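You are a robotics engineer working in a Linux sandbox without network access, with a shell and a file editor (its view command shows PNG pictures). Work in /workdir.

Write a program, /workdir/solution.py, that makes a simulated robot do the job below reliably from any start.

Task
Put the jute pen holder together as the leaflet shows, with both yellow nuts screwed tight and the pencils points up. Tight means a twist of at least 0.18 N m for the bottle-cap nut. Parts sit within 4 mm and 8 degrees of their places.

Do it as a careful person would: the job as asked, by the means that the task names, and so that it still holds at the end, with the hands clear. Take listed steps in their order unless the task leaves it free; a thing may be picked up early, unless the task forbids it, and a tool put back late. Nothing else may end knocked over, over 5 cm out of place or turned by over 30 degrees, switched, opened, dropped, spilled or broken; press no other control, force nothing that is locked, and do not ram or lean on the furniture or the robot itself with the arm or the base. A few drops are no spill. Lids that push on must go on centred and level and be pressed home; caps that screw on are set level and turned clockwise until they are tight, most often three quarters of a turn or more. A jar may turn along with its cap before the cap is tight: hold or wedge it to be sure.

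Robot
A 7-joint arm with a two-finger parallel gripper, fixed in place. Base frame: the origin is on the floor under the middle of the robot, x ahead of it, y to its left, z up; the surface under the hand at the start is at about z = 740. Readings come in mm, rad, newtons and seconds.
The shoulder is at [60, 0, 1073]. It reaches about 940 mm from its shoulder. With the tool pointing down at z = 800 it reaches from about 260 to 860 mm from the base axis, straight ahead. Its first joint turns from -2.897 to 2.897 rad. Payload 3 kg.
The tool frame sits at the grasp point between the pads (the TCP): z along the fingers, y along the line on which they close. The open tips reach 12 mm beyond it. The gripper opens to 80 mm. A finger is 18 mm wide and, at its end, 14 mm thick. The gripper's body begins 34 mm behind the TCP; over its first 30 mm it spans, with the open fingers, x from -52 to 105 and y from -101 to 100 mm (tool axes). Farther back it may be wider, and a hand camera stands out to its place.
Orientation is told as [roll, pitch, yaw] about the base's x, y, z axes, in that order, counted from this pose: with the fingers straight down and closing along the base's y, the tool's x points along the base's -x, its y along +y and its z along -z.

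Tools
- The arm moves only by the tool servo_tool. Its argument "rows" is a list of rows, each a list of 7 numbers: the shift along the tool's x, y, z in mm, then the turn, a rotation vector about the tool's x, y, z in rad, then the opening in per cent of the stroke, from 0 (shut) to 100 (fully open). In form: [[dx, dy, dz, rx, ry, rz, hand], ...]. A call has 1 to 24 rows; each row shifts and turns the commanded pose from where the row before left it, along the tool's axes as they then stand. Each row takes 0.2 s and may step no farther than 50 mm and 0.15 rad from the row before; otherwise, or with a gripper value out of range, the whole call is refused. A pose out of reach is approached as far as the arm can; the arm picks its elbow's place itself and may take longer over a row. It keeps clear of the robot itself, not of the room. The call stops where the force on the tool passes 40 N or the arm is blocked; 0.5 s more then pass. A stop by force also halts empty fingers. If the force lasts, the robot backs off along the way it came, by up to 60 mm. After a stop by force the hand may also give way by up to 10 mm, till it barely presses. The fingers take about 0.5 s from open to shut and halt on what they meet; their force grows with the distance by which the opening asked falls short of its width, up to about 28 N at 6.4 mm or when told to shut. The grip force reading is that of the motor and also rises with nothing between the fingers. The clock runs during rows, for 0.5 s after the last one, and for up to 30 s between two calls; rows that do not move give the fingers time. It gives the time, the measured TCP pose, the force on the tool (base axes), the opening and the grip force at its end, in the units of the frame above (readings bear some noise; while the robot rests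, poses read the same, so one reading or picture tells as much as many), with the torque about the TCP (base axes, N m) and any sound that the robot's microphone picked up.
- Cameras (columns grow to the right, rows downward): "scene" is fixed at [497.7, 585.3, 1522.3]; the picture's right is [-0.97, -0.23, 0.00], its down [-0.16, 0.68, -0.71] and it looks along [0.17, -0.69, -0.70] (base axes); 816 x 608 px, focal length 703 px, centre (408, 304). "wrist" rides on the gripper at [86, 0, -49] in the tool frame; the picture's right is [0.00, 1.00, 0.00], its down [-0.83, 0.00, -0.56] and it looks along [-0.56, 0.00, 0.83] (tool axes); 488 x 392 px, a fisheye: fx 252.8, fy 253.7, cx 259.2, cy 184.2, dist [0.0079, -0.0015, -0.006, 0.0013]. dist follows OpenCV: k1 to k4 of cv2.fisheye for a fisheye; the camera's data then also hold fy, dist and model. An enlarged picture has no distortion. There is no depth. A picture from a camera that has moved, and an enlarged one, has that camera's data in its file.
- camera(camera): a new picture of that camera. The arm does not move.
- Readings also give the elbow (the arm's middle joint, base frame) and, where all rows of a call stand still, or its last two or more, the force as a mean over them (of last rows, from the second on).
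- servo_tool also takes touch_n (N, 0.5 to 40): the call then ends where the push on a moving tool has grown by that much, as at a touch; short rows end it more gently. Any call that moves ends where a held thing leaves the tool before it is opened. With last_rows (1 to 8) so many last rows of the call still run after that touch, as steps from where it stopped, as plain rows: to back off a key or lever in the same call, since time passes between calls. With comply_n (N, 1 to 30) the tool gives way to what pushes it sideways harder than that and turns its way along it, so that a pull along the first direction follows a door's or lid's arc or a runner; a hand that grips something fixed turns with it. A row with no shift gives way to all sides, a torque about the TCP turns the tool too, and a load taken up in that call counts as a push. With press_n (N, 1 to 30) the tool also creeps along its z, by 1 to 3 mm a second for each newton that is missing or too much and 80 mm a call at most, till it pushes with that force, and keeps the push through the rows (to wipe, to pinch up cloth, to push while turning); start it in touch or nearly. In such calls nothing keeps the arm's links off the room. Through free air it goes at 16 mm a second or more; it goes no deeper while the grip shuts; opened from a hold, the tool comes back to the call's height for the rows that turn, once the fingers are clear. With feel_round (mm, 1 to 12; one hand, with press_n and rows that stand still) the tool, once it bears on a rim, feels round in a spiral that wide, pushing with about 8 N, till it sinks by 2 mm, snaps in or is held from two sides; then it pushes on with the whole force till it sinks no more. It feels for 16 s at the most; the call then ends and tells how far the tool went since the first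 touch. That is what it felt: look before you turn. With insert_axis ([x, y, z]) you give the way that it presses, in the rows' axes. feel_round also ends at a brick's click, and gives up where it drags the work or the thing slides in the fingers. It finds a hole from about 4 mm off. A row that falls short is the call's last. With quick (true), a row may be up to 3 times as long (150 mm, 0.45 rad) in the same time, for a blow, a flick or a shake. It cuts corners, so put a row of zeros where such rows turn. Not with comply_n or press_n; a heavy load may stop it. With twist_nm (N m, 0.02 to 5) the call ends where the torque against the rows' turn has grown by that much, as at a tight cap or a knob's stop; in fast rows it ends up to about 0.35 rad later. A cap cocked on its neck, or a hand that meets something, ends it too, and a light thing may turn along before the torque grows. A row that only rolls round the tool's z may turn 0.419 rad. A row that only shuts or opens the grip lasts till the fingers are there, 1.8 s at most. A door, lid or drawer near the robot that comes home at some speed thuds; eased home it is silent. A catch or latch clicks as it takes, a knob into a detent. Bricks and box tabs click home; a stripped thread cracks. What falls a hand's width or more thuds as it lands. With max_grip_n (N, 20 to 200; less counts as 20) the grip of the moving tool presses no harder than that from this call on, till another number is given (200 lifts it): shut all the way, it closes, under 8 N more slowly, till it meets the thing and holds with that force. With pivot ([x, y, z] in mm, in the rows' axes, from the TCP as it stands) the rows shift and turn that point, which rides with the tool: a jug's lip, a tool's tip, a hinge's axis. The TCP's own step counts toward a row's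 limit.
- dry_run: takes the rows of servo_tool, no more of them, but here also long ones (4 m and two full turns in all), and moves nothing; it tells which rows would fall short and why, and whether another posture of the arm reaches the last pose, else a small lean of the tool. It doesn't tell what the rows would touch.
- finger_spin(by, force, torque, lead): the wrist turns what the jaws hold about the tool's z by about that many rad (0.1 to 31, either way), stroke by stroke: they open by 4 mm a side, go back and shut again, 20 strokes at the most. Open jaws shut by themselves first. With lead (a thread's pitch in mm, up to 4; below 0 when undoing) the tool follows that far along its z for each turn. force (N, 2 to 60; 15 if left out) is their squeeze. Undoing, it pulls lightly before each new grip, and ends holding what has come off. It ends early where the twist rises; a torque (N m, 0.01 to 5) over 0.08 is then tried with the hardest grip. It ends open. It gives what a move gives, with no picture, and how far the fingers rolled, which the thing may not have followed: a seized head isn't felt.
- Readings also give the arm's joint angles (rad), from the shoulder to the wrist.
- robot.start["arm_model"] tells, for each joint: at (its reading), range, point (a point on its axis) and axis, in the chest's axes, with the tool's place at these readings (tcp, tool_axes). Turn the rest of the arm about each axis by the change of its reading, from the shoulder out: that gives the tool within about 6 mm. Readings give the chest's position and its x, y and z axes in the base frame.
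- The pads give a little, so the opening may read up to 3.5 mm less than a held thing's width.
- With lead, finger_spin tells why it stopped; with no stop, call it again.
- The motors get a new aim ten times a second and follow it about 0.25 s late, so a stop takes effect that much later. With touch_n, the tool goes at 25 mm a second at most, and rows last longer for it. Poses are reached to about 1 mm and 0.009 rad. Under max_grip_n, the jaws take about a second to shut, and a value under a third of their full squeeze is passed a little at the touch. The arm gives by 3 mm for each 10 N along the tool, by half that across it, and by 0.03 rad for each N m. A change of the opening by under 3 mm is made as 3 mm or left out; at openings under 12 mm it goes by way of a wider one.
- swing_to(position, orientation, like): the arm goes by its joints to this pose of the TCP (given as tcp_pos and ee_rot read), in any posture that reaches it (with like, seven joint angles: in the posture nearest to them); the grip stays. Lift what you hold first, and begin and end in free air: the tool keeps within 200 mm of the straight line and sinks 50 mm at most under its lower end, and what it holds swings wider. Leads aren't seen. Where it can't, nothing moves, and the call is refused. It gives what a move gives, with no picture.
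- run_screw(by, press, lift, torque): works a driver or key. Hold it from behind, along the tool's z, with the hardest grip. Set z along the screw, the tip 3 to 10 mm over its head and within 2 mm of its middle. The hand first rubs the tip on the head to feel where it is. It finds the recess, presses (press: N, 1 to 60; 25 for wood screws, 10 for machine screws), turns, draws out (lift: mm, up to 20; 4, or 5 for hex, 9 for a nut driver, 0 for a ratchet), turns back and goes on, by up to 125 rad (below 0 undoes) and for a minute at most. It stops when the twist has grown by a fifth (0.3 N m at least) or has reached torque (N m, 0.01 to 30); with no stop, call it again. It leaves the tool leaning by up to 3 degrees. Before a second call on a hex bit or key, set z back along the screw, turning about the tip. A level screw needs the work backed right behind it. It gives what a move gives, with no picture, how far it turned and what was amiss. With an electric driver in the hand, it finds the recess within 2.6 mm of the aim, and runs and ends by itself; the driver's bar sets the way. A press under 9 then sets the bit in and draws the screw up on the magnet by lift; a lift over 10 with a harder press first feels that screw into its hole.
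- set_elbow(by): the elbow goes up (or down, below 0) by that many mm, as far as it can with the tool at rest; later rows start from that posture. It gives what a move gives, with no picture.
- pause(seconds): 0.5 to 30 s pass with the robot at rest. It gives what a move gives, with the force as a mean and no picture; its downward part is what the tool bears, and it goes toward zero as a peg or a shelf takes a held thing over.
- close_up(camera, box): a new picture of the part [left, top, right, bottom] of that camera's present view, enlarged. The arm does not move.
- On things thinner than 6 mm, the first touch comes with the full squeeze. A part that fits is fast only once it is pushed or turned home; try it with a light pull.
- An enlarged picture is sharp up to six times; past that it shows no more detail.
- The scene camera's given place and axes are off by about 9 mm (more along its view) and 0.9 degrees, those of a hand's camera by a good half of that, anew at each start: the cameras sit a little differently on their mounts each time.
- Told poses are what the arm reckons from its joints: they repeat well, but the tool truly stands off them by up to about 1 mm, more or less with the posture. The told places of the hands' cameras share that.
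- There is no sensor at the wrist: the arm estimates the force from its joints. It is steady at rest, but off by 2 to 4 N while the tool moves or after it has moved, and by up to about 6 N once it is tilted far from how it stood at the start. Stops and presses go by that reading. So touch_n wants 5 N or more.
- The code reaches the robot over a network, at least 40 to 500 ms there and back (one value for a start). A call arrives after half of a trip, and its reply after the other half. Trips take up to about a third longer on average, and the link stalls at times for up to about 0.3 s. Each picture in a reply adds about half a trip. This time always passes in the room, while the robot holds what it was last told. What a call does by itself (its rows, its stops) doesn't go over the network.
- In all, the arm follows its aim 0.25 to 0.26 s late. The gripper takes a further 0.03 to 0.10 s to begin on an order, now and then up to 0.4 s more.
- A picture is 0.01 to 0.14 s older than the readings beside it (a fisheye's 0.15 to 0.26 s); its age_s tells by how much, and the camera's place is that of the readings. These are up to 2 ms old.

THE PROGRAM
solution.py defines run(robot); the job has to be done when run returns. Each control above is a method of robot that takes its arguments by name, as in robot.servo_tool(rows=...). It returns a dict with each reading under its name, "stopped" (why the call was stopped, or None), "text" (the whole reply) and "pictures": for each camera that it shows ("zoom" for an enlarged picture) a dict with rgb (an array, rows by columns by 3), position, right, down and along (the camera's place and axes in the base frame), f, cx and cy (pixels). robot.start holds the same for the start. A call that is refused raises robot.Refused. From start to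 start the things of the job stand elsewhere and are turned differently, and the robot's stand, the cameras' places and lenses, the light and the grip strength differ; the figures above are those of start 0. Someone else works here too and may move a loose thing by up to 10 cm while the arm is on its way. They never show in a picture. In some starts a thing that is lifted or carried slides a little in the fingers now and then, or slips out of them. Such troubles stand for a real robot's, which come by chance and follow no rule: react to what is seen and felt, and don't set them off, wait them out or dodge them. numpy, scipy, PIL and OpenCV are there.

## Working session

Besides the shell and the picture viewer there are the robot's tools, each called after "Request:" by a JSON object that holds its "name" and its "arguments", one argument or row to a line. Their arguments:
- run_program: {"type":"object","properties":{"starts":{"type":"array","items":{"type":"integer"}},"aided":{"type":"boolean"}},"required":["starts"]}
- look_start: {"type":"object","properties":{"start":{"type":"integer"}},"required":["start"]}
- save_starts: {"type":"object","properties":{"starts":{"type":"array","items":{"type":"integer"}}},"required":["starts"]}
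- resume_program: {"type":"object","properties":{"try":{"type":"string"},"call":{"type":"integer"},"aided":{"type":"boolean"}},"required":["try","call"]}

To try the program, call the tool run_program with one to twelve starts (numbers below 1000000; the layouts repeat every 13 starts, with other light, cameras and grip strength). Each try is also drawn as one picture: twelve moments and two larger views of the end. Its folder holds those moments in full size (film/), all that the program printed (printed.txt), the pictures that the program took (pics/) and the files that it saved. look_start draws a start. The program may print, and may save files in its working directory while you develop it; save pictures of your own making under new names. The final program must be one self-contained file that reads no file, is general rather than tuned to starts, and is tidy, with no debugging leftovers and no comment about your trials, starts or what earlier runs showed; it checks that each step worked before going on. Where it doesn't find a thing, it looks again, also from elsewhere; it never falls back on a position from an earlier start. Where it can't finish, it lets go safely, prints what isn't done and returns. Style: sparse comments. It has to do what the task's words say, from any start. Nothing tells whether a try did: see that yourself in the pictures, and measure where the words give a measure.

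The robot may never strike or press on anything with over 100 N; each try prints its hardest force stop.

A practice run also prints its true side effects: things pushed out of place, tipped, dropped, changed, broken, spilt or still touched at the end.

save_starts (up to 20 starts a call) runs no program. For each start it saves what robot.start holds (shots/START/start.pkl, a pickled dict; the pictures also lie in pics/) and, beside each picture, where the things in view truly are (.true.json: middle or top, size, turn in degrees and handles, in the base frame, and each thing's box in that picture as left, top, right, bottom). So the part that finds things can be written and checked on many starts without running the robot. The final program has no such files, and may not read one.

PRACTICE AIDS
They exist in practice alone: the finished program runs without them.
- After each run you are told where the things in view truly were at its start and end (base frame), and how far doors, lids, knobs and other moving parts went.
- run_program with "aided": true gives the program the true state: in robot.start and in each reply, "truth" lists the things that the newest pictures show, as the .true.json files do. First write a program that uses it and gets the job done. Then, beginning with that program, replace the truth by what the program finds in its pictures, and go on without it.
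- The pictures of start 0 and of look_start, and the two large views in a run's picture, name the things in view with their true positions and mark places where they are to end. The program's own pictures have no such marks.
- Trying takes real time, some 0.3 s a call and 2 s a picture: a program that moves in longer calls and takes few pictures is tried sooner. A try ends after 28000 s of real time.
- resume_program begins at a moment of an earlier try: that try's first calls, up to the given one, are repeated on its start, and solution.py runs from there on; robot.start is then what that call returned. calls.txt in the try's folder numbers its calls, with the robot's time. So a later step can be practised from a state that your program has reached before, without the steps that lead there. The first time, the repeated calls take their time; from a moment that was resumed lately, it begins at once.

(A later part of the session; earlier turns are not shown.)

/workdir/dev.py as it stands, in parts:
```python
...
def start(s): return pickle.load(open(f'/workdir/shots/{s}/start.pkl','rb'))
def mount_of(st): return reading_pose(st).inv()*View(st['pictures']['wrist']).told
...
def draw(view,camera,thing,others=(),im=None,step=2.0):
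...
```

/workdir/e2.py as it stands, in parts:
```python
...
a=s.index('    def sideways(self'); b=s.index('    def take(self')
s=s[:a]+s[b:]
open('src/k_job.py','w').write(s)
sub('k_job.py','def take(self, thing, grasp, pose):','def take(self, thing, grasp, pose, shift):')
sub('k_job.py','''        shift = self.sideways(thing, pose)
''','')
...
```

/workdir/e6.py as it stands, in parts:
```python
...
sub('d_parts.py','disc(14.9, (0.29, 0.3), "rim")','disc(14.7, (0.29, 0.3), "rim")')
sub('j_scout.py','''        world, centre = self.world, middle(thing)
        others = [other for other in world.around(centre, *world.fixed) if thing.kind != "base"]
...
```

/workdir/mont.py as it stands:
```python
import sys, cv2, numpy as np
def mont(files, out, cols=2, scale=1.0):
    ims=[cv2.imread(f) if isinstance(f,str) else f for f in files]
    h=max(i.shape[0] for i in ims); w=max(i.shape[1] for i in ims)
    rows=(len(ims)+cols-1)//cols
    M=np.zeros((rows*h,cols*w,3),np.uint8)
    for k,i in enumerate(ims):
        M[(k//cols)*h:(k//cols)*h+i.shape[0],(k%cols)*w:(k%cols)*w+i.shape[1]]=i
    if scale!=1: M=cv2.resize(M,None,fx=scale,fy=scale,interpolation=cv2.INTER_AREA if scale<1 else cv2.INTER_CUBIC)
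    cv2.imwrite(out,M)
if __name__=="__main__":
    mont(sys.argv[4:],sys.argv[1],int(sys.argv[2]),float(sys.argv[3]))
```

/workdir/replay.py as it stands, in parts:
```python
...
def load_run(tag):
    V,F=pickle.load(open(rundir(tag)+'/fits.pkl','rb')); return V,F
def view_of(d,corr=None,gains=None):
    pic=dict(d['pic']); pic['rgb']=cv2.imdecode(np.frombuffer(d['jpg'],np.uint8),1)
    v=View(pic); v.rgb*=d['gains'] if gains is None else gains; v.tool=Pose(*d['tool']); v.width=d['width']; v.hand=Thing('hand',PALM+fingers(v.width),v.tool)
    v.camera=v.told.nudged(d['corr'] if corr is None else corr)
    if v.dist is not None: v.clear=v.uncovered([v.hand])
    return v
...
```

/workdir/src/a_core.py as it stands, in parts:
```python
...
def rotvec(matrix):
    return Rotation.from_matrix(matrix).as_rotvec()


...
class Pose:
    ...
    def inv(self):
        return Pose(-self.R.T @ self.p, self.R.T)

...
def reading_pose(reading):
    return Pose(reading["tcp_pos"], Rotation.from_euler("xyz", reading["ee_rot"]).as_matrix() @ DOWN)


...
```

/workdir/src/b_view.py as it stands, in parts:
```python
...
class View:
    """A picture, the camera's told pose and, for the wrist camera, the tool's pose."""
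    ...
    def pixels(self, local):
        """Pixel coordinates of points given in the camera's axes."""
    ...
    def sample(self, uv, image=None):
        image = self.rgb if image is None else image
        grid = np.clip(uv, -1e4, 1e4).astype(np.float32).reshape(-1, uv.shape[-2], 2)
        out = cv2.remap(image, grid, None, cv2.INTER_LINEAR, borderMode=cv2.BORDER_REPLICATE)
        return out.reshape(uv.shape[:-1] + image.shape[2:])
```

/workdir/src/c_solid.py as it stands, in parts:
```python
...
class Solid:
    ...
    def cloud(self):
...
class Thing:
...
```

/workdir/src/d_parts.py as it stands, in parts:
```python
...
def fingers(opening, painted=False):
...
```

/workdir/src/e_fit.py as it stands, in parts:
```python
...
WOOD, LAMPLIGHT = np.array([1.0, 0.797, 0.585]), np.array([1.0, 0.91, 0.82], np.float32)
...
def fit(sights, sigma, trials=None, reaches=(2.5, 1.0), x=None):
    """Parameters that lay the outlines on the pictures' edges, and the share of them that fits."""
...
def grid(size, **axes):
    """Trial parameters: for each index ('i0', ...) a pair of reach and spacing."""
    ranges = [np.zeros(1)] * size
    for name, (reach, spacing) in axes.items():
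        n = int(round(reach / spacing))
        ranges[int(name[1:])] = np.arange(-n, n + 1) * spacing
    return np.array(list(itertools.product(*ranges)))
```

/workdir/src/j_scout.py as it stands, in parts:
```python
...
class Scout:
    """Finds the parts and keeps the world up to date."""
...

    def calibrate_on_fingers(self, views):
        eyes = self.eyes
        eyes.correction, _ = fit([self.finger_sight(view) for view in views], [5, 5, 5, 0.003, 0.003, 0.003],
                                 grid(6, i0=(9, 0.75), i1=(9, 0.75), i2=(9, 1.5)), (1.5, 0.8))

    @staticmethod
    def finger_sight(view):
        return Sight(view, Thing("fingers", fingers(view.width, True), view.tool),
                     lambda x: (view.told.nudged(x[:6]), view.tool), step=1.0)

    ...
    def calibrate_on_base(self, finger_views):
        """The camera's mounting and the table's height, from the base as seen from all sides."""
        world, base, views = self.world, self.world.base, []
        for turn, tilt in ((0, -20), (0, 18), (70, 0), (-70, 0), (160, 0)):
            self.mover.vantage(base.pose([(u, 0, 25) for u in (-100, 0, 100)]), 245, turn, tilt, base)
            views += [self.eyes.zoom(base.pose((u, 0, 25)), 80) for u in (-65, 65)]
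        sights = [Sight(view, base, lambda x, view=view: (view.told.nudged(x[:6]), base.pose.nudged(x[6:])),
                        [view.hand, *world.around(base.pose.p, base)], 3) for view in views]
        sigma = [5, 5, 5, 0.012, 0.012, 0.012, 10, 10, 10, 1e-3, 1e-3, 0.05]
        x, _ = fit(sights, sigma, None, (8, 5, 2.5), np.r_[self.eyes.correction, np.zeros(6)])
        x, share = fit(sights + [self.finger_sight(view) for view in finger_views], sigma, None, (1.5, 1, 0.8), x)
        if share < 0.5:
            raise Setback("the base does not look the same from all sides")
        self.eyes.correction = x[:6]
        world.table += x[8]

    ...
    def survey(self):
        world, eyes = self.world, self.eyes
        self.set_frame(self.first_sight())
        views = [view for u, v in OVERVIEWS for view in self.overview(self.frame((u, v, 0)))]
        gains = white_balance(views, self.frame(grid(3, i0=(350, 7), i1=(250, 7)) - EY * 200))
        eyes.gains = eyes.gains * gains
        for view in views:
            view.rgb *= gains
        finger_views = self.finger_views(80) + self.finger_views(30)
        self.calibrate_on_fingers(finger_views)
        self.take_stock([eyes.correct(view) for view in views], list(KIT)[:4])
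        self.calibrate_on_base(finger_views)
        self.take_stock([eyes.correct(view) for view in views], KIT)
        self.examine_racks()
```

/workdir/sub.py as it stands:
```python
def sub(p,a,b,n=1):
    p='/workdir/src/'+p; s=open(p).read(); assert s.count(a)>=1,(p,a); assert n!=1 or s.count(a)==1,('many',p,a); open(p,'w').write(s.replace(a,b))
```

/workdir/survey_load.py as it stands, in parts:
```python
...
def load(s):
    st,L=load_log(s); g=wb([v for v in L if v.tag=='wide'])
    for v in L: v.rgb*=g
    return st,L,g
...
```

```bash
cd /workdir && cat replay.py build.sh x_base.py x_drop2.py && cat src/z_dev.py | head -170; ls runs/043_start110 | head -20; cat runs/043_start110/printed.txt | head -30
```

```text
exec(open('/workdir/dev.py').read())
import time,re
_z=open('/workdir/src/z_dev.py').read()
exec(_z[_z.index('def _rich'):_z.index('def _stock')]); import pickle as _pk
def rundir(tag): return sorted(glob.glob('/workdir/runs/'+(tag[:-1] if tag[-1]=='/' else tag+'*')))[-1]
def load_run(tag):
    V,F=pickle.load(open(rundir(tag)+'/fits.pkl','rb')); return V,F
def view_of(d,corr=None,gains=None):
    pic=dict(d['pic']); pic['rgb']=cv2.imdecode(np.frombuffer(d['jpg'],np.uint8),1)
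    v=View(pic); v.rgb*=d['gains'] if gains is None else gains; v.tool=Pose(*d['tool']); v.width=d['width']; v.hand=Thing('hand',PALM+fingers(v.width),v.tool)
    v.camera=v.told.nudged(d['corr'] if corr is None else corr)
    if v.dist is not None: v.clear=v.uncovered([v.hand])
    return v
def job_of(tag,call=None):
    fs=sorted(glob.glob(rundir(tag)+'/state*.pkl'))
    f=fs[0] if call is None else [f for f in fs if int(f[-8:-4])<=call][-1]
    return _restore(None,open(f,'rb').read())
def wides(tag):
    V,F=load_run(tag); job=job_of(tag)
    return job,[view_of(V[k],job.eyes.correction,job.eyes.gains) for k in sorted(V) if 0<k<40 and V[k]['pic'].get('model')=='fisheye']
#!/bin/bash
# build.sh [state.pkl|-] [experiment.py]
cd /workdir; cat src/[a-x]_*.py src/z_dev.py > solution.py
if [ -n "$1" ] && [ "$1" != "-" ]; then python - "$1" >> solution.py <<'P'
import sys,base64,zlib,re
print('_RESUME=(%d,%r)'%(int(re.findall(r'state(\d+)',sys.argv[1])[0]),base64.b64encode(zlib.compress(open(sys.argv[1],'rb').read())).decode()))
P
fi
[ -n "$2" ] && cat "$2" >> solution.py
python -c "import ast;ast.parse(open('/workdir/solution.py').read())" && echo built
_LIM = [10, 2600]
_LIM=[12,3300]
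_D={}
def _force(job):
    arm=job.arm; _D['stage']=None; o=arm.opening
    _log("FORCED drop", job.mover.held.kind, "from", round(job.foot()))
    arm.grip(min(80,arm.width+8)); arm.grip(o)
def _armed(self, r, *a, **k):
    if self.left[0].verb!="fit": return
    i=22-len(self.left); rng=_D['rng']
    if i>=_D['first'] and i not in _D['done'] and _D['n']<5:
        _D['done'].add(i)
        if rng.random()<_D['p'].get(self.left[0].kind.split()[-1],.6): _D['stage']=int(rng.choice([2,3,9,9,9,9])); _D['n']+=1
_hook(Job,'close_on',_armed)
def _cg(self):
    if self.held and _D.get('stage'):
        if _D['stage']==1: _force(_S['job'])
        elif _D['stage']<9: _D['stage']-=1
_hook(Mover,'check_grip',before=_cg)
def _sw(self,joints):
    if self.held and _D.get('stage') and (_D.get('last') or _D['rng'].random()<.6):
        arm=self.arm; q=arm.joints+(joints-arm.joints)*_D['rng'].uniform(.3,.95)
        rows=arm.rows([self.kin.forward(x)[0] for x in np.linspace(arm.joints,q,3)[1:]],35,.145)
        for r in rows[-2:]: r[6]=min(80,arm.width+8)/.8
        _D['stage']=None; _log("FORCED fling", self.held.kind, "from", round(_S['job'].foot()))
        arm.send(rows); arm.aim=arm.pose; arm.grip(arm.opening); self.check_grip()
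def _tr(self,goal,*a,**k): _D['last']=goal is _D.get('goal')
_hook(Mover,'travel',before=_tr)
_hook(Mover,'carry',before=lambda self,goal,j: _D.update(goal=goal))
_hook(Mover,'swing',before=_sw)
def _experiment(job):
    rng=_D['rng']=np.random.default_rng(int(np.asarray(job.arm.robot.start['pictures']['scene']['rgb']).sum()))
    _D.update(first=int(rng.choice([0,0,0,0,2,2,2,4,4,5,5,9,13])),done=set(),n=0,p={'bangle':.3})
    job.assemble(); job.stand_back()


# ================================================================ DEV HOOKS
import pickle as _pk, base64 as _b64, traceback as _tb, time as _time, zlib as _zl, os as _os
np.set_printoptions(precision=2, suppress=True, linewidth=200)
_LOG = []; _S = dict(calls=0, clock=0.0, job=None, n=0)
def _log(*a):
    _LOG.append(f"[{_S['calls']:4d} {_S['clock']:6.1f}] " + " ".join(str(x) for x in a))
    with open("log.txt", "a") as f: f.write(_LOG[-1] + "\n")
class _Robot:
    def __init__(s, r): s._r = r; s.start = r.start; s.Refused = r.Refused
    def __getattr__(s, name):
        if name.startswith("__"): raise AttributeError(name)
        def call(**k):
            _S["calls"] += 1
            try: rep = getattr(s._r, name)(**k)
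            except s._r.Refused as e:
                _log("REFUSED", name, str(e)[:200]); raise
            _S["clock"] = rep.get("clock", _S["clock"]); _S["last"] = rep
            if rep.get("stopped") and "as was asked" not in rep["stopped"]: _log("  stopped:", rep["stopped"][:150], "F", rep.get("force"), "T", rep.get("torque"))
            for line in rep.get("text", "").split("\n"):
                if "sound" in line.lower() or "heard" in line.lower(): _log("  SOUND", line[:150])
            return rep
        return call
def _draw(view, thing, others, tag):
    im = np.ascontiguousarray(np.clip(view.rgb, 0, 255).astype(np.uint8)[..., ::-1]) if not hasattr(view, "_im") else view._im
    o = Outline(view, view.camera, thing, [view.hand, *others], 1.5)
    if len(o.uv):
        o.scan(1.0, 14); o.match(np.zeros(len(o.uv)), 0.4)
        for uv, w, of, s in zip(o.uv, o.weight, o.offset, o.scale):
            ok = w > 0.12 and abs(of / s) < np.hypot(.4, .8 / s)
            cv2.circle(im, (int(round(uv[0] * 16)), int(round(uv[1] * 16))), 18, (255, 80, 0) if ok else (255, 0, 255), -1, cv2.LINE_AA, 4)
    view._im = im; view._k = getattr(view, "_k", 0) + 1
    cv2.putText(im, tag, (4, 14 * view._k), 0, .45, (0, 0, 0), 3); cv2.putText(im, tag, (4, 14 * view._k), 0, .45, (255, 255, 255), 1)
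    cv2.imwrite(f"f{view._call:04d}.jpg", im)
_match = match
def match(thing, views, frame, sigma, others, *a, **k):
    t = _time.process_time(); seen, share = _match(thing, views, frame, sigma, others, *a, **k)
    if views[0].dist is None:
        d = frame.inv() * seen.pose * thing.pose.inv() * frame
        _log(f"    fit {thing.kind:14s} sh {share:.2f} d", d.p, "deg", np.degrees(rotvec(d.R)).round(1), f"{_time.process_time() - t:.1f}s")
        for t in _S.get("last", {}).get("truth") or []:
            c = seen.pose(np.array(_MID[thing.kind])) if thing.kind in _MID else None
            if c is not None and np.linalg.norm(c - t["centre"]) < 14 and thing.kind.split()[-1] in t["name"]: _log("        truth err", c - t["centre"], "tilt", t["tilt"], "mine", round(np.degrees(seen.pose.lean), 1))
        if len(views) == 1: _draw(views[0], seen, others, f"{views[0]._call} {thing.kind} {share:.2f}")
        else: _S["views"] = views
        _FITS.append((views[0]._call, thing.kind, (thing.pose.p, thing.pose.R), (frame.p, frame.R), sigma, [(o.kind, o.pose.p, o.pose.R) for o in others], a, k))
    return seen, share
_MID = {k: (0, 0, h / 2) for k, h in {"base": 66, "tall can": 117, "short can": 70, "reel": 34, "yoke": 5, "nut": 15, "red bangle": 12, "green bangle": 12, "orange divider": 56, "blue divider": 56, "red pencil": 135, "yellow pencil": 135, "blue pencil": 135}.items()}
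_FITS = []; _VIEWS = {}
_wrist = Eyes.wrist
def _w(self, picture):
    v = _wrist(self, picture); v._call = _S["calls"]
    _VIEWS[v._call] = dict(jpg=cv2.imencode(".jpg", np.asarray(picture["rgb"])[..., :3], [cv2.IMWRITE_JPEG_QUALITY, 97, cv2.IMWRITE_JPEG_SAMPLING_FACTOR, cv2.IMWRITE_JPEG_SAMPLING_FACTOR_444])[1].tobytes(), pic={k: x for k, x in picture.items() if k != "rgb"}, tool=(v.tool.p, v.tool.R), width=v.width, corr=self.correction.copy(), gains=self.gains.copy())
    return v
Eyes.wrist = _w
def _hook(cls, name, after=None, before=None):
    f = getattr(cls, name)
    def g(self, *a, **k):
        if before: before(self, *a, **k)
        r = f(self, *a, **k)
        if after: after(self, r, *a, **k)
        return r
    setattr(cls, name, g)
def _hd(job, p): return round(np.degrees(wrap(np.arctan2(-p.R[0, 1], p.R[1, 1]) - job.world.base.pose.yaw)))
def _save(job, tag):
    rob = job.arm.robot; rd = job.arm.reading
    job.arm.robot = job.eyes.robot = None; job.arm.reading = {k: v for k, v in rd.items() if k not in ("pictures", "truth")}
    st = dict(arm={k: v for k, v in job.arm.__dict__.items()}, eyes={k: v for k, v in job.eyes.__dict__.items() if k not in ("arm", "lens")},
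              world=job.world.__dict__, held=(job.mover.held, 0), scout={k: v for k, v in job.scout.__dict__.items() if k not in ("arm", "eyes", "mover", "world", "confirmed")}, done=len(leaflet()) - len(job.left), own={k: v for k, v in job.__dict__.items() if k not in ("arm", "eyes", "world", "mover", "scout", "left")},
              lens={k: v for k, v in job.eyes.lens.__dict__.items() if k != "rgb"})
    _pk.dump(_plain(st), open(f"state{_S['calls']:04d}.pkl", "wb"))
    job.arm.robot = job.eyes.robot = rob; job.arm.reading = rd
    _log("STATE", tag)
def _plain(o):
    if isinstance(o, Thing): return ("@T", o.kind, _plain(o.pose), None if o.kind in SHAPES else _plain(o.solids))
    if isinstance(o, Step): return None
    if isinstance(o, (Pose, Solid, Kinematics, Grasp)): return ("@O", type(o).__name__, _plain({k: v for k, v in o.__dict__.items() if k != "cloud"}))
    if isinstance(o, dict): return {k: _plain(v) for k, v in o.items()}
    if isinstance(o, (list, tuple)): return type(o)(_plain(v) for v in o)
    return o
def _rich(o):
    if isinstance(o, tuple) and o and isinstance(o[0], str) and o[0] == "@T": return Thing(o[1], SHAPES[o[1]] if o[3] is None else _rich(o[3]), _rich(o[2]))
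    if isinstance(o, tuple) and o and isinstance(o[0], str) and o[0] == "@O":
        x = object.__new__(globals()[o[1]]); x.__dict__.update(_rich(o[2])); return x
    if isinstance(o, dict): return {k: _rich(v) for k, v in o.items()}
    if isinstance(o, (list, tuple)): return type(o)(_rich(v) for v in o)
    return o
def _restore(robot, blob):
    st = _rich(_pk.loads(blob)); job = object.__new__(Job)
    job.arm = object.__new__(Arm); job.arm.__dict__.update(st["arm"]); job.arm.robot = robot
    job.eyes = object.__new__(Eyes); job.eyes.__dict__.update(st["eyes"]); job.eyes.robot = robot; job.eyes.arm = job.arm
    job.eyes.lens = object.__new__(View); job.eyes.lens.__dict__.update(st["lens"]); job.eyes.lens.rgb = np.zeros((392, 488, 3))
    job.world = World(740); job.world.__dict__.update(st["world"])
    job.mover = Mover(job.arm, job.eyes, job.world); job.mover.held, _ = st["held"]
    job.scout = Scout(job.arm, job.eyes, job.mover, job.world); job.scout.__dict__.update(st["scout"])
    job.left = leaflet()[st["done"] if "done" in st else 18 - st["left"]:]; job.__dict__.update(st["own"])
    return job
def _stock(self, r, *a, **k):
    F = self.frame.inv()
    _log("stock table", round(self.world.table, 2), "clutter", len(self.world.clutter), "wall", self.world.walls[0].solids[0].pose.p[0], "corr", self.eyes.correction * [1, 1, 1, 1e3, 1e3, 1e3])
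    _log("   ", "; ".join(f"{t.kind} {middle(t)[:2].round(1)}" for t in [self.world.base] + self.world.loose))
_hook(Scout, "take_stock", _stock)
_hook(Job, "do", before=lambda self, step: (_log("=== STEP", step, step.seat.p), self.surveyed and _save(self, step.kind)))
_hook(Scout, "survey", lambda self, r: (setattr(_S["job"], "surveyed", True), _save(_S["job"], "surveyed")))
def _chosen(self, r, things, step):
    if not r: return
    th, g, p, direct = r
    _log(f"  plan{'' if direct else ' STOPOVER'} c{g.cost:.1f}+{p.cost:.1f} w{g.width} at", g.pose((0, 0, 3)).round(), f"tilt {np.degrees(np.arcsin(-g.pose.R[2, 0])):.0f} pick hd {_hd(self, p.pose)} roll {np.degrees(p.pose.R[2, 1]):.0f} op {p.opening} rm {p.room:.1f} slack {self.arm.kin.slack(p.pose):.0f}")
_hook(Job, "choose", _chosen)
_hook(Job, "place", before=lambda self, step, p: _log(f"  put seat {step.seat.p} c{p.cost:.1f} hd {_hd(self, p.pose)} op {p.opening} rm {p.room:.1f} lift {p.lift}"))
_hook(Job, "stroke", lambda self, r, *a: _log(f"  twist {'T' if r else '-' if a[-1] else '.'}"))
_hook(Job, "hover", before=lambda self, th, p, _: p.stroke and _log(f"  strokes c{p.cost:.1f} hd {_hd(self, p.pose)} tilt {np.degrees(np.arcsin(-p.pose.R[2, 0])):.0f} op {p.opening} rm {p.room:.1f} stroke {np.degrees(p.stroke):.0f}"))
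_hook(Job, "take", lambda self, r, *a: _log("  taken width", self.arm.width))
_hook(Job, "dislodge", lambda self, r, th: _log("  DRAGGED", th.kind))
_hook(Job, "blockers", lambda self, r, *a: _log("  blockers", [t.kind for t in r]))
_hook(Job, "take", before=lambda self, *a: (a[-1] is None or a[-1].any()) and _log("  sideways", a[-1]))
_hook(Job, "sight", lambda self, r, step, gate, **k: _log(f"  sight {gate} foot {self.foot():.1f} offset", r))
_hook(Job, "note_touch", before=lambda self, h: _log(f"  touch error {h - self.foot():.1f}"))
_hook(Job, "pass_gate", lambda self, r, *a: _log(f"  passed foot {self.foot():.1f}"))
_hook(Job, "lower", lambda self, r, *a: _log(f"  lowered foot {self.foot():.1f}", "F", self.arm.reading["force"]))
_hook(Job, "trace", lambda self, r, *a: _log("  traced", r))
_hook(Job, "tighten", lambda self, r, step: _log("  tight after", round(np.degrees(step.turned))))
_hook(Scout, "search", before=lambda self, *a: _log("  SEARCH", *a))
_hook(Scout, "candidates", lambda self, r, chart, kind, *a: _S["job"].surveyed and _log("    candidates", kind, [(round(float(m), 2), middle(t).round().astype(int).tolist()) for m, t in r[:5]], "TRUTH", [(t["centre"], t["yaw"], t["tilt"]) for t in _S["last"].get("truth") or [] if all(w in t["name"] for w in kind.split())]))
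def _truth(kind): return [(t["centre"], t["yaw"], t["tilt"]) for t in _S["last"].get("truth") or [] if all(w in t["name"] for w in kind.split())]
def _confirmed(self, r, guesses):
    th = self.world.loose[-1] if r else guesses[0]
    _log("  CONFIRM", r, th.kind, middle(th).round(1), "tilt", round(np.degrees(np.arccos(np.clip(th.pose.R[2, 2], -1, 1)))), "TRUTH", _truth(th.kind))
    for v in _S.pop("views", []): _draw(v, th, self.world.around(middle(th), th), f"{v._call} {th.kind} {r}")
_hook(Scout, "confirm", _confirmed)
_plan = Job.plan
def _timed(self, thing, *steps, rough=False):
    t = _time.process_time(); r = _plan(self, thing, *steps, rough=rough)
    if rough or _time.process_time() - t > 8: _log(f"  planning rough={rough} {bool(r)} {_time.process_time() - t:.1f}s")
    return r
Job.plan = _timed
def _moved(self, r, *poses, **k):
    e = self.pose.p - poses[-1].p
    if "touch_n" in k or "twist_nm" in k or np.linalg.norm(e) > 2.2: _log("      move", "ok" if r else "STOP", "err", e, "mrad", (rotvec(self.pose.R @ poses[-1].R.T) * 1e3).round(), "F", self.reading["force"], "touch" if "touch_n" in k else f"T {self.reading['torque']}" if "twist_nm" in k else "")
_hook(Arm, "move", _moved)
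def _gripped(self, r, *a, **k):
    job = _S["job"]
    _log("      grip", a, "->", self.width, self.reading["grasp_force"], "F", self.reading["force"], *(("T", self.reading["torque"], "off", self.pose.p - self.aim.p) if job.left and job.left[0].verb == "tighten" else ()))
_hook(Arm, "grip", _gripped)
_hook(Arm, "swing", lambda self, r, pose, q: r and np.abs(q - self.joints).max() > 0.08 and _log("      SWING posture off", (self.joints - q).round(2)))
_si = Setback.__init__
def _sb(self, *a):
    _si(self, *a); _log("!!! SETBACK", *a)
    if "way" in a[0] or "reach" in a[0] or "met" in a[0]: _log("      at", _S["job"].arm.pose.p, "q", _S["job"].arm.joints)
    n = len(_S["job"].left); _S[n] = _S.get(n, 0) + 1
    if _S[n] > _LIM[0] or _S["clock"] > _LIM[1]: raise KeyboardInterrupt("dev abort")
_hook(Job, "recover", before=lambda self: isinstance(_sys.exc_info()[1], Setback) or _log("!!! SETBACK (error)", _tb.format_exc()[-900:]))
import sys as _sys
Setback.__init__ = _sb
_RESUME = None; _LIM = [6, 2000]
def _experiment(job): job.assemble(); job.stand_back()
def run(robot):
    robot = _Robot(robot)
    try:
        if _RESUME:
            _S["calls"] = _RESUME[0]; job = _restore(robot, _zl.decompress(_b64.b64decode(_RESUME[1])))
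        else: job = Job(robot)
        _S["job"] = job; _experiment(job)
    except BaseException:
        _log(_tb.format_exc()[-1200:]); print(_tb.format_exc()[-400:])
    _pk.dump((_VIEWS, _FITS), open("fits.pkl", "wb"))
    print("calls", _S["calls"], "clock", _S["clock"], "left", len(job.left), "setbacks", len([l for l in _LOG if "SETBACK" in l]))
calls.txt
film
film.png
fits.pkl
log.txt
pics
printed.txt
solution.py
Trying to fit the short can: the base or the yoke is not to be seen.
Trying to fit the short can: the base or the yoke is not to be seen.
Trying to fit the short can: the base or the yoke is not to be seen.
Trying to fit the short can: the base or the yoke is not to be seen.
Trying to fit the short can: the base or the yoke is not to be seen.
Trying to fit the short can: the base or the yoke is not to be seen.
Trying to fit the short can: the base or the yoke is not to be seen.
Trying to fit the short can: the base or the yoke is not to be seen.
Trying to fit the short can: the base or the yoke is not to be seen.
Trying to fit the short can: the base or the yoke is not to be seen.
Trying to fit the short can: the base or the yoke is not to be seen.
Trying to fit the short can: the base or the yoke is not to be seen.
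solution.py", line 1750, in take_stock
    raise Setback("the base or the yoke is not to be seen")
          ~~~~~~~^^^^^^^^^^^^^^^^^^^^^^^^^^^^^^^^^^^^^^^^^^
  File "solution.py", line 2615, in _sb
    if _S[n] > _LIM[0] or _S["clock"] > _LIM[1]: raise KeyboardInterrupt("dev abort")
                                                 ^^^^^^^^^^^^^^^^^^^^^^^^^^^^^^^^^^^^
KeyboardInterrupt: dev abort

calls 314 clock 529.1 left 22 setbacks 13
```

```bash
cd /workdir && cat dev.py && cat mock.py | head -60; ls shots | wc -l; ls runs/043_start110/pics | head; head -40 runs/043_start110/log.txt | cut -c1-200
```

```text
import pickle, sys, glob, json
sys.path.insert(0,'/workdir')
from mont import mont
for f in sorted(glob.glob('/workdir/src/[a-x]_*.py')): exec(compile(open(f).read(),f,'exec'))
def bgr(v): return np.ascontiguousarray(np.clip(v.rgb if hasattr(v,'rgb') else v,0,255).astype(np.uint8)[...,::-1])
def start(s): return pickle.load(open(f'/workdir/shots/{s}/start.pkl','rb'))
def mount_of(st): return reading_pose(st).inv()*View(st['pictures']['wrist']).told
np.set_printoptions(precision=3,suppress=True,linewidth=170)
def draw(view,camera,thing,others=(),im=None,step=2.0):
    im=bgr(view) if im is None else im
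    o=Outline(view,camera,thing,others,step)
    if len(o.uv):
        o.scan(1.0,14); o.match(np.zeros(len(o.uv)),0.4)
        for uv,w,of,s in zip(o.uv,o.weight,o.offset,o.scale):
            ok=w>0.12 and abs(of/s)<np.hypot(.4,.8/s)
            cv2.circle(im,(int(round(uv[0]*16)),int(round(uv[1]*16))),20,(255,80,0) if ok else (255,0,255),-1,cv2.LINE_AA,4)
    return im
from scipy.optimize import least_squares
def shapes(sol): return [s for solid in sol if solid.paint for s in (solid,*solid.holes)]
def dimfit(items,p0,sig,reaches=(3,1.5,1,0.7),step=1.5):
    """items: (view, f(p)->(camera,thing,others))"""
    keys=[k for k in p0 if sig.get(k,sig.get('*',0))>0]; p=dict(p0); S=np.array([sig.get(k,sig.get('*')) for k in keys]); x0=np.array([p0[k] for k in keys],float); x=x0.copy()
    def P(x): return {**p0,**dict(zip(keys,x))}
    for reach in reaches:
        J=[];r=[];w=[]
        for v,f in items:
            c,t,oth=f(P(x)); o=Outline(v,c,t,oth,step)
            if not len(o.uv): continue
            o.scan(reach,14); o.match(np.zeros(len(o.uv)),reach*.5)
            sh=shapes(t.solids); U=np.zeros_like(o.points)
            for i,s in enumerate(sh): m=o.shape==i; U[m]=s.pose.inv()(o.points[m])/s.half
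            cols=[]
            for d in np.eye(len(x))*1e-4:
                c2,t2,_=f(P(x+d)); Q=np.zeros_like(U)
                for i,s in enumerate(shapes(t2.solids)): m=o.shape==i; Q[m]=s.pose(U[m]*s.half)
                cols.append(((v.project(t2.pose(Q),c2)-o.uv)*o.normal).sum(1)/1e-4/o.scale)
            J.append(np.column_stack(cols)); r.append(o.offset/o.scale); w.append(o.weight)
        J=np.vstack(J); r=np.concatenate(r); w=np.concatenate(w); d=np.zeros(len(x))
        for n in (reach*.6,reach*.4,reach*.3,reach*.3,reach*.3):
            e=r-J@d; W=w/(1+(e/n)**2)**2/(2*n)**2
            d=np.linalg.solve((J.T*W)@J+np.diag(S**-2.),J.T@(W*r)-(x-x0)/S**2)
        x=x+d; e=r-J@d
    print('n',len(r),'med err',np.median(np.abs(e[w>.12])),'inl',np.mean((w>.12)&(np.abs(e)<.4)))
    return P(x)
def show(p): print({k:round(float(v),4 if abs(v)<.1 else 2) for k,v in p.items()})
exec(open('/workdir/replay.py').read())
class Mock:
    class Refused(Exception): pass
    def __init__(s,job):
        s.job=job; s.pose=job.arm.pose; s.q=job.arm.joints; s.w=job.arm.width; s.obj=None; s.tz=0; s.n=0
        job.arm.robot=job.eyes.robot=s
    def rd(s):
        q=s.job.arm.kin.solve(s.pose,s.q); s.q=s.q if q is None else q; s.n+=1
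        g=s.obj is not None and s.w<s.obj
        return {'tcp_pos':s.pose.p.tolist(),'ee_rot':Rotation.from_matrix(s.pose.R@DOWN).as_euler('xyz').tolist(),'joint angles':list(s.q),'grip_width':s.obj if g else s.w,'grasp_force':28*g,'stopped':None,'force':[0,0,0],'torque':[0,0,s.tz*g],'text':''}
    def servo_tool(s,rows,**k):
        assert 1<=len(rows)<=24
        for r in rows:
            assert np.linalg.norm(r[:3])<=50 and np.linalg.norm(r[3:6])<=0.15 and 0<=r[6]<=100
            s.pose=s.pose.nudged(np.array(r)); s.w=r[6]*.8
        return s.rd()
    def swing_to(s,position,orientation,like):
        s.pose=reading_pose(dict(tcp_pos=position,ee_rot=orientation)); s.q=np.array(like); return s.rd()
153
000_scene.json
000_scene.png
000_wrist.json
000_wrist.png
005_wrist.json
005_wrist.png
007_wrist.json
007_wrist.png
010_wrist.json
010_wrist.png
[   0    0.0] === STEP fit the short can [33. 16. 18.]
[  21   33.3]       grip (80,) -> 79.9 0.0 F [-0.7, 1.9, 1.7]
[  24   36.2]       grip (30,) -> 29.6 0.1 F [-1.1, 2.0, 1.0]
[  26   36.2] !!! SETBACK the base or the yoke is not to be seen
[  26   36.2] === STEP fit the short can [33. 16. 18.]
[  28   52.6]       SWING posture off [-0.14  0.    0.14  0.   -0.01 -0.    0.01]
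[  45   77.6]       grip (80,) -> 79.9 0.0 F [-1.2, 0.0, 0.0]
[  48   80.2]       grip (30,) -> 30.3 0.0 F [-0.4, 0.4, 1.0]
[  50   80.2] !!! SETBACK the base or the yoke is not to be seen
[  50   80.2] === STEP fit the short can [33. 16. 18.]
[  52   93.9]       SWING posture off [-0.14  0.    0.15 -0.   -0.02  0.    0.02]
[  69  118.8]       grip (80,) -> 79.9 0.0 F [0.0, 1.7, 0.5]
[  72  121.2]       grip (30,) -> 29.6 0.0 F [0.0, 1.7, 0.6]
[  74  121.2] !!! SETBACK the base or the yoke is not to be seen
[  74  121.2] === STEP fit the short can [33. 16. 18.]
[  87  153.2]       move ok err [ 1.94 -0.44 -1.45] mrad [ 4.  3. -1.] F [-0.8, 1.4, -0.2] 
[  93  160.8]       grip (80,) -> 79.9 0.1 F [0.0, 0.1, 1.8]
[  96  163.4]       grip (30,) -> 29.6 0.0 F [-0.1, 0.1, 1.8]
[  98  163.4] !!! SETBACK the base or the yoke is not to be seen
[  98  163.4] === STEP fit the short can [33. 16. 18.]
[ 117  201.2]       grip (80,) -> 79.9 0.1 F [-0.6, 0.9, 1.0]
[ 120  203.8]       grip (30,) -> 29.6 0.0 F [-1.0, 0.9, 0.2]
[ 122  203.8] !!! SETBACK the base or the yoke is not to be seen
[ 122  203.8] === STEP fit the short can [33. 16. 18.]
[ 124  216.0]       SWING posture off [-0.13  0.    0.14  0.   -0.01 -0.    0.01]
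[ 141  241.1]       grip (80,) -> 79.9 0.1 F [-0.8, 1.6, 0.7]
[ 144  243.7]       grip (30,) -> 30.3 0.1 F [-0.9, 1.8, 0.7]
[ 146  243.7] !!! SETBACK the base or the yoke is not to be seen
[ 146  243.7] === STEP fit the short can [33. 16. 18.]
[ 148  256.1]       SWING posture off [-0.13  0.    0.14  0.   -0.01  0.    0.01]
[ 165  281.2]       grip (80,) -> 79.6 0.1 F [-0.3, 0.2, 0.8]
[ 168  284.0]       grip (30,) -> 29.9 0.0 F [-0.3, 0.2, 0.8]
[ 170  284.0] !!! SETBACK the base or the yoke is not to be seen
[ 170  284.0] === STEP fit the short can [33. 16. 18.]
[ 189  321.8]       grip (80,) -> 79.6 0.1 F [-1.2, 0.9, 1.6]
[ 192  324.5]       grip (30,) -> 29.9 0.1 F [-1.0, 0.5, 1.5]
[ 194  324.5] !!! SETBACK the base or the yoke is not to be seen
[ 194  324.5] === STEP fit the short can [33. 16. 18.]
[ 196  337.1]       SWING posture off [-0.11  0.    0.12  0.   -0.01 -0.    0.01]
[ 213  363.6]       grip (80,) -> 79.9 0.0 F [0.4, -0.3, 1.3]
```

Request:
{"name": "save_starts", "arguments": {
  "starts": [110]
}}

```text
shots/110: start.pkl, pics/000_scene.true.json, pics/000_wrist.true.json
```

```bash
cd /workdir && cat > t_110b.py <<'E'
exec(open('/workdir/replay.py').read())
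ims=[]
for s in (110,200,201,202):
    st=start(s); v=View(st['pictures']['wrist']); tool=reading_pose(st); m=mount_of(st)
    print(s,m.p,rotvec(m.R),v.f,v.centre,st['grip_width'])
    im=draw(v,v.told,Thing('f',fingers(st['grip_width'],True),tool))
    ims.append(cv2.resize(im,None,fx=1.5,fy=1.5))
mont(ims,'v/a.png',2,1)
M=np.array([np.r_[mount_of(start(s)).p,rotvec(mount_of(start(s)).R),View(start(s)['pictures']['wrist']).f,View(start(s)['pictures']['wrist']).centre] for s in range(200,320)])
print(M.mean(0),M.std(0),M.min(0),M.max(0))
E
python t_110b.py
```

```text
110 [ 86.6    -0.027 -48.8  ] [-0.466 -0.469  1.522] [252.8 253.7] [259.2 184.2] 79.9
200 [ 87.    0.1 -48.6] [-0.465 -0.468  1.52 ] [252.8 253.7] [259.2 184.2] 80.0
201 [ 86.697  -0.073 -48.527] [-0.468 -0.467  1.518] [252.8 253.7] [259.2 184.2] 80.0
202 [ 86.703   0.063 -48.774] [-0.467 -0.466  1.518] [252.8 253.7] [259.2 184.2] 80.0
[ 86.82   -0.005 -48.689  -0.468  -0.468   1.52  252.8   253.7   259.2   184.2  ] [0.292 0.15  0.41  0.001 0.001 0.001 0.    0.    0.    0.   ] [ 84.09   -0.35  -49.1    -0.47   -0.471   1.517 252.8   253.7   259.2   184.2  ] [ 87.2     0.4   -44.531  -0.465  -0.464   1.523 252.8   253.7   259.2   184.2  ]
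```

View /workdir/v/a.png

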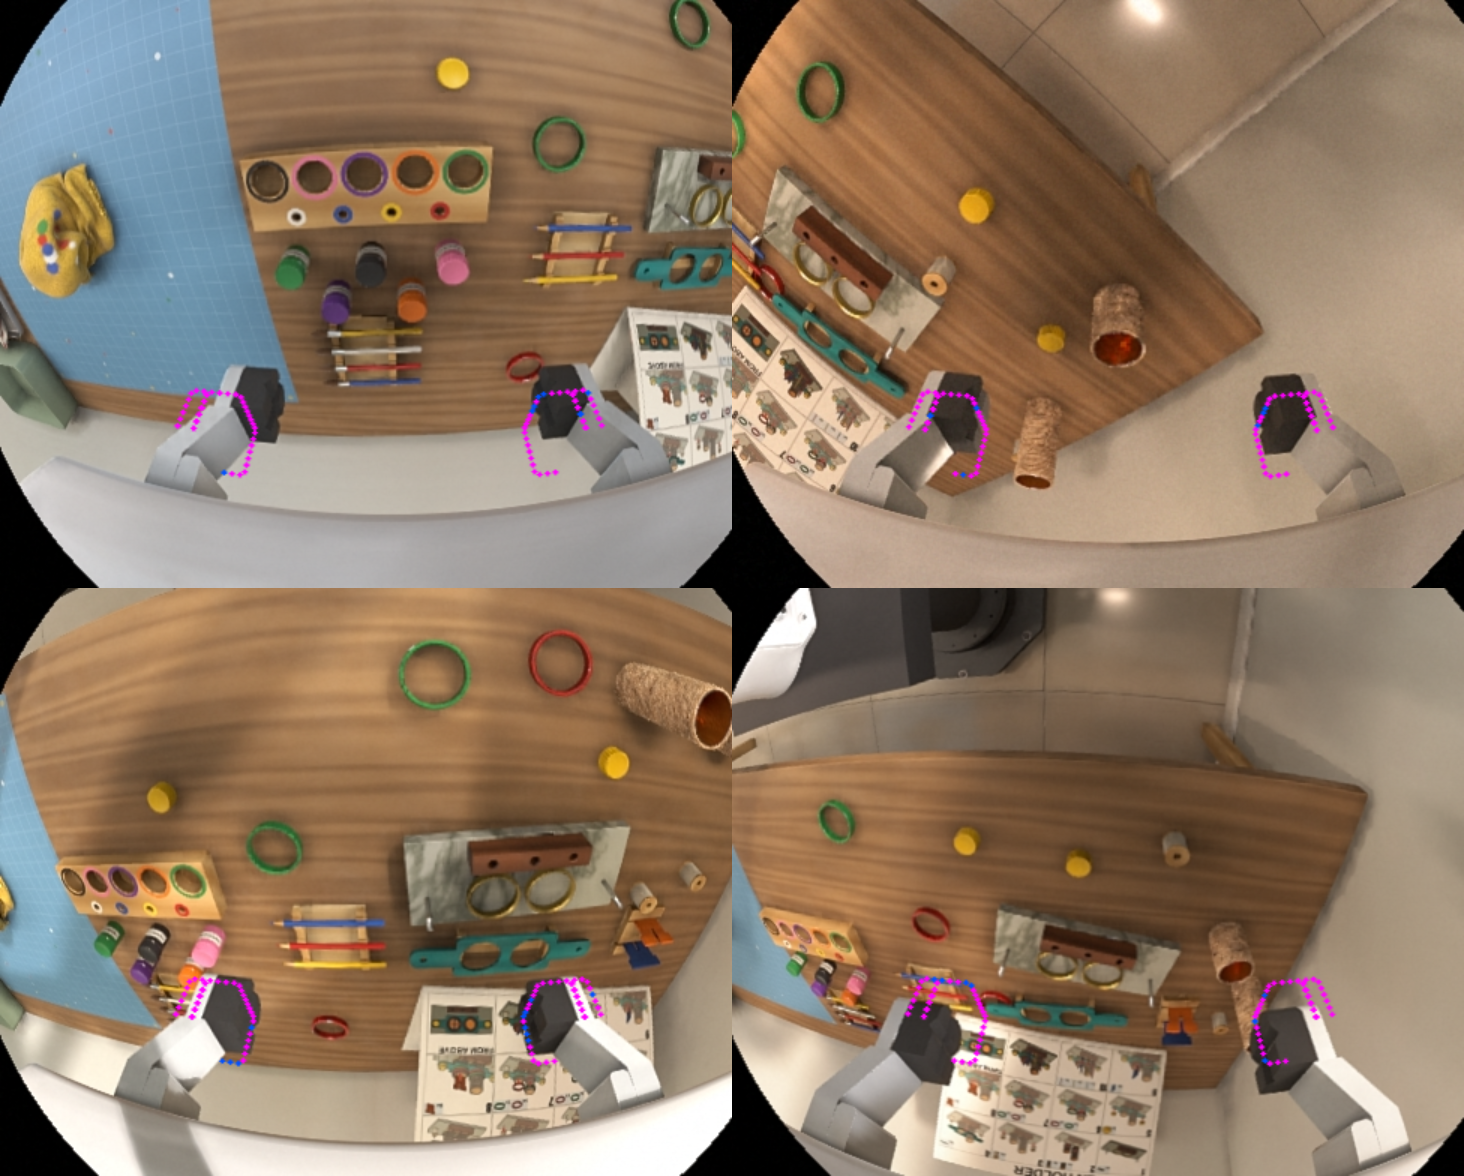

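```bash
cd /workdir && cp -r src src_bak10 && python - <<'E'
from sub import sub
sub('j_scout.py','''    def calibrate_on_fingers(self, views):
        eyes = self.eyes
        eyes.correction, _ = fit([self.finger_sight(view) for view in views], [5, 5, 5, 0.003, 0.003, 0.003],
                                 grid(6, i0=(9, 0.75), i1=(9, 0.75), i2=(9, 1.5)), (1.5, 0.8))
''','''    def calibrate_on_pads(self, views):
        """Roughly how the camera is shifted on its mount: so that the pads fall on the darkest pixels."""
        shifts, light = grid(6, i0=(20, 1.5), i1=(20, 1.5), i2=(39, 3)), 0
        for view in views:
            pads = np.vstack([solid.cloud[::5] for solid in fingers(view.width, True) if solid.paint == "pad"])
            local = (view.told.inv() * view.tool)(pads) - shifts[:, None, :3]
            light = light + np.minimum(view.sample(view.pixels(local)).max(-1), 110).mean(1)
        self.eyes.correction = shifts[light.argmin()]

    def calibrate_on_fingers(self, views):
        eyes = self.eyes
        eyes.correction, _ = fit([self.finger_sight(view) for view in views], [5, 5, 9, 0.003, 0.003, 0.003],
                                 grid(6, i0=(5, 0.5), i1=(5, 0.5), i2=(9, 1)), (1.5, 0.8), eyes.correction)
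''')
sub('j_scout.py','''sigma = [5, 5, 5, 0.012,''','''sigma = [5, 5, 9, 0.012,''')
sub('j_scout.py','''        finger_views = self.finger_views(80) + self.finger_views(30)
''','''        self.calibrate_on_pads(views)
        finger_views = self.finger_views(80) + self.finger_views(30)
''')
E
cat > t_pads.py <<'E'
exec(open('/workdir/replay.py').read())
class E_: pass
sc=object.__new__(Scout); sc.eyes=E_()
R=[]
for s in [110]+list(range(200,320)):
    st=start(s); v=View(st['pictures']['wrist']); v.rgb/=LAMPLIGHT; v.tool=reading_pose(st); v.width=st['grip_width']
    t=time.time(); sc.calibrate_on_pads([v]); c=sc.eyes.correction; dt=time.time()-t
    x,sh=fit([Scout.finger_sight(v)],[5,5,9,.003,.003,.003],grid(6,i0=(3,.5),i1=(3,.5),i2=(6,1.5)),(2,1.5),c)
    R.append([s,*c[:3],*(x-c)[:3],sh])
R=np.array(R); print(dt,R[0]); print(R[1:].mean(0),R[1:].std(0),np.abs(R[1:]).max(0)); print(R[np.argsort(R[:,-1])[:8]]); print(R[np.argsort(-np.abs(R[:,3]))[:6]])
E
OMP_NUM_THREADS=1 python t_pads.py
```

```text
0.2470874786376953 [110.     -7.5     4.5   -15.      1.075   0.32    2.564   0.798]
[259.5    -1.5    -0.15   -2.725   0.885   0.298   2.514   0.725] [34.64   4.158  4.477  7.688  1.737  2.152  3.708  0.1  ] [319.     19.5    19.5    36.     13.556  15.82   31.265   0.88 ]
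[[217.    -19.5    19.5   -18.      0.787  -3.183   5.098   0.165]
 [249.    -18.    -19.5   -36.      3.741   1.639   1.544   0.328]
 [241.    -18.    -12.    -27.     13.556  13.332  26.702   0.352]
 [303.     -7.5    -9.     -9.     -0.662  -0.042   1.345   0.377]
 [261.      4.5     3.      6.     -0.316  -0.147   3.571   0.535]
 [274.      1.5     3.     -9.      0.434  -0.795   2.261   0.61 ]
 [312.      0.      0.      6.     -0.193   1.297   1.014   0.627]
 [235.     -3.     -3.    -12.      1.307  -2.814   1.373   0.634]]
[[249.    -18.    -19.5   -36.      3.741   1.639   1.544   0.328]
 [256.     -6.    -16.5   -36.     12.307  15.82   31.265   0.668]
 [241.    -18.    -12.    -27.     13.556  13.332  26.702   0.352]
 [217.    -19.5    19.5   -18.      0.787  -3.183   5.098   0.165]
 [236.     -4.5    -3.    -18.      0.631  -1.141   0.844   0.761]
 [110.     -7.5     4.5   -15.      1.075   0.32    2.564   0.798]]
```

```bash
cd /workdir && cat > t_pads2.py <<'E'
exec(open('/workdir/replay.py').read())
import os
class E_: pass
sc=object.__new__(Scout); sc.eyes=E_()
R=[];seen=set()
for d in sorted(glob.glob('runs/0[2-4]*_start*'))[::-1]:
    s=int(d.split('start')[1].split('_')[0])
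    fs=sorted(glob.glob(d+'/state00*.pkl'))
    if s in seen or not os.path.exists(d+'/fits.pkl') or (not fs and s!=110): continue
    V,F=load_run(os.path.basename(d)+'/')
    kw=[k for k in sorted(V) if 0<k<24 and V[k]['pic'].get('model')=='fisheye']
    kz=[k for k in sorted(V) if k<40 and V[k]['pic'].get('model')!='fisheye'][:4]
    if len(kw)<4 or len(kz)<4: continue
    seen.add(s)
    true=pickle.load(open(fs[0],'rb'))['eyes']['correction'] if fs else np.zeros(6)
    sc.calibrate_on_pads([view_of(V[k]) for k in kw]); c=sc.eyes.correction.copy()
    zs=[view_of(V[k]) for k in kz]
    x,sh=fit([Scout.finger_sight(v) for v in zs],[5,5,9,.003,.003,.003],grid(6,i0=(5,.5),i1=(5,.5),i2=(9,1)),(1.5,.8),c)
    R.append([s,*c[:3],*(x-c)[:3],*(true-x)[:3],sh])
R=np.array(R); print(len(R),R[R[:,0]==110]); R=R[R[:,0]!=110]; print(R.mean(0),R.std(0),np.abs(R).max(0),sep='\n'); print(R[np.argsort(R[:,-1])[:6]])
E
OMP_NUM_THREADS=1 timeout 550 python t_pads2.py
```

```text
76 []
[102.961  -0.888  -0.237  -2.013   0.72    0.594   2.663  -0.056  -0.199   0.016   0.764]
[73.639  3.391  3.182  6.163  0.624  0.995  0.924  0.717  0.595  0.451  0.055]
[318.      9.      9.     15.      2.201   2.869   4.793   1.882   1.702   1.476   0.858]
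[[ 85.     -3.      0.     -6.      1.03    2.188   2.933  -0.139  -0.074   0.823   0.604]
 [303.     -3.     -4.5     0.      0.316  -0.027   0.871  -0.672   0.492  -0.063   0.619]
 [ 89.      3.     -6.     -6.      0.607   1.015   2.175  -1.882  -0.14   -0.173   0.625]
 [ 67.      0.     -4.5     3.      0.315   0.644   2.463   0.194  -0.271   0.172   0.665]
 [111.      1.5     1.5     3.     -0.059  -0.92    1.613   0.289  -0.04   -0.398   0.68 ]
 [257.     -3.      1.5     0.     -0.094   1.126   3.083   0.072   0.052  -0.444   0.682]]
```

```bash
cd /workdir && python - <<'E'
exec(open('/workdir/replay.py').read())
V,F=load_run('043_start110/')
print([(k,V[k]['pic'].get('model')) for k in sorted(V)][:24])
E
head -30 runs/043_start110/calls.txt | cut -c1-150; ls runs | grep 043
```

```text
[(0, 'fisheye'), (4, 'fisheye'), (6, 'fisheye'), (8, 'fisheye'), (12, 'fisheye'), (16, 'fisheye'), (20, 'fisheye'), (22, None), (23, None), (25, None), (26, 'fisheye'), (30, 'fisheye'), (32, 'fisheye'), (34, 'fisheye'), (38, 'fisheye'), (40, 'fisheye'), (44, 'fisheye'), (46, None), (47, None), (49, None), (50, 'fisheye'), (54, 'fisheye'), (56, 'fisheye'), (58, 'fisheye')]
1 4.9 s swing_to
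2 6.0 s servo_tool
3 7.4 s servo_tool
4 7.8 s camera
5 10.8 s servo_tool
6 11.2 s camera
7 14.4 s servo_tool
8 14.8 s camera
9 16.9 s swing_to
10 17.9 s servo_tool
11 19.4 s servo_tool
12 19.7 s camera
13 22.6 s swing_to
14 24.4 s servo_tool
15 25.8 s servo_tool
16 26.2 s camera
17 29.0 s swing_to
18 30.1 s servo_tool
19 31.5 s servo_tool
20 31.9 s camera
21 33.3 s servo_tool
22 33.7 s close_up
23 34.2 s close_up
24 36.2 s servo_tool
25 36.5 s close_up
26 37.0 s close_up
27 51.5 s swing_to
28 52.6 s servo_tool
29 54.0 s servo_tool
30 54.3 s camera
043_start101
043_start102
043_start103
043_start104
043_start105
043_start106
043_start107
043_start108
043_start109
043_start110
043_start111
043_start112
```

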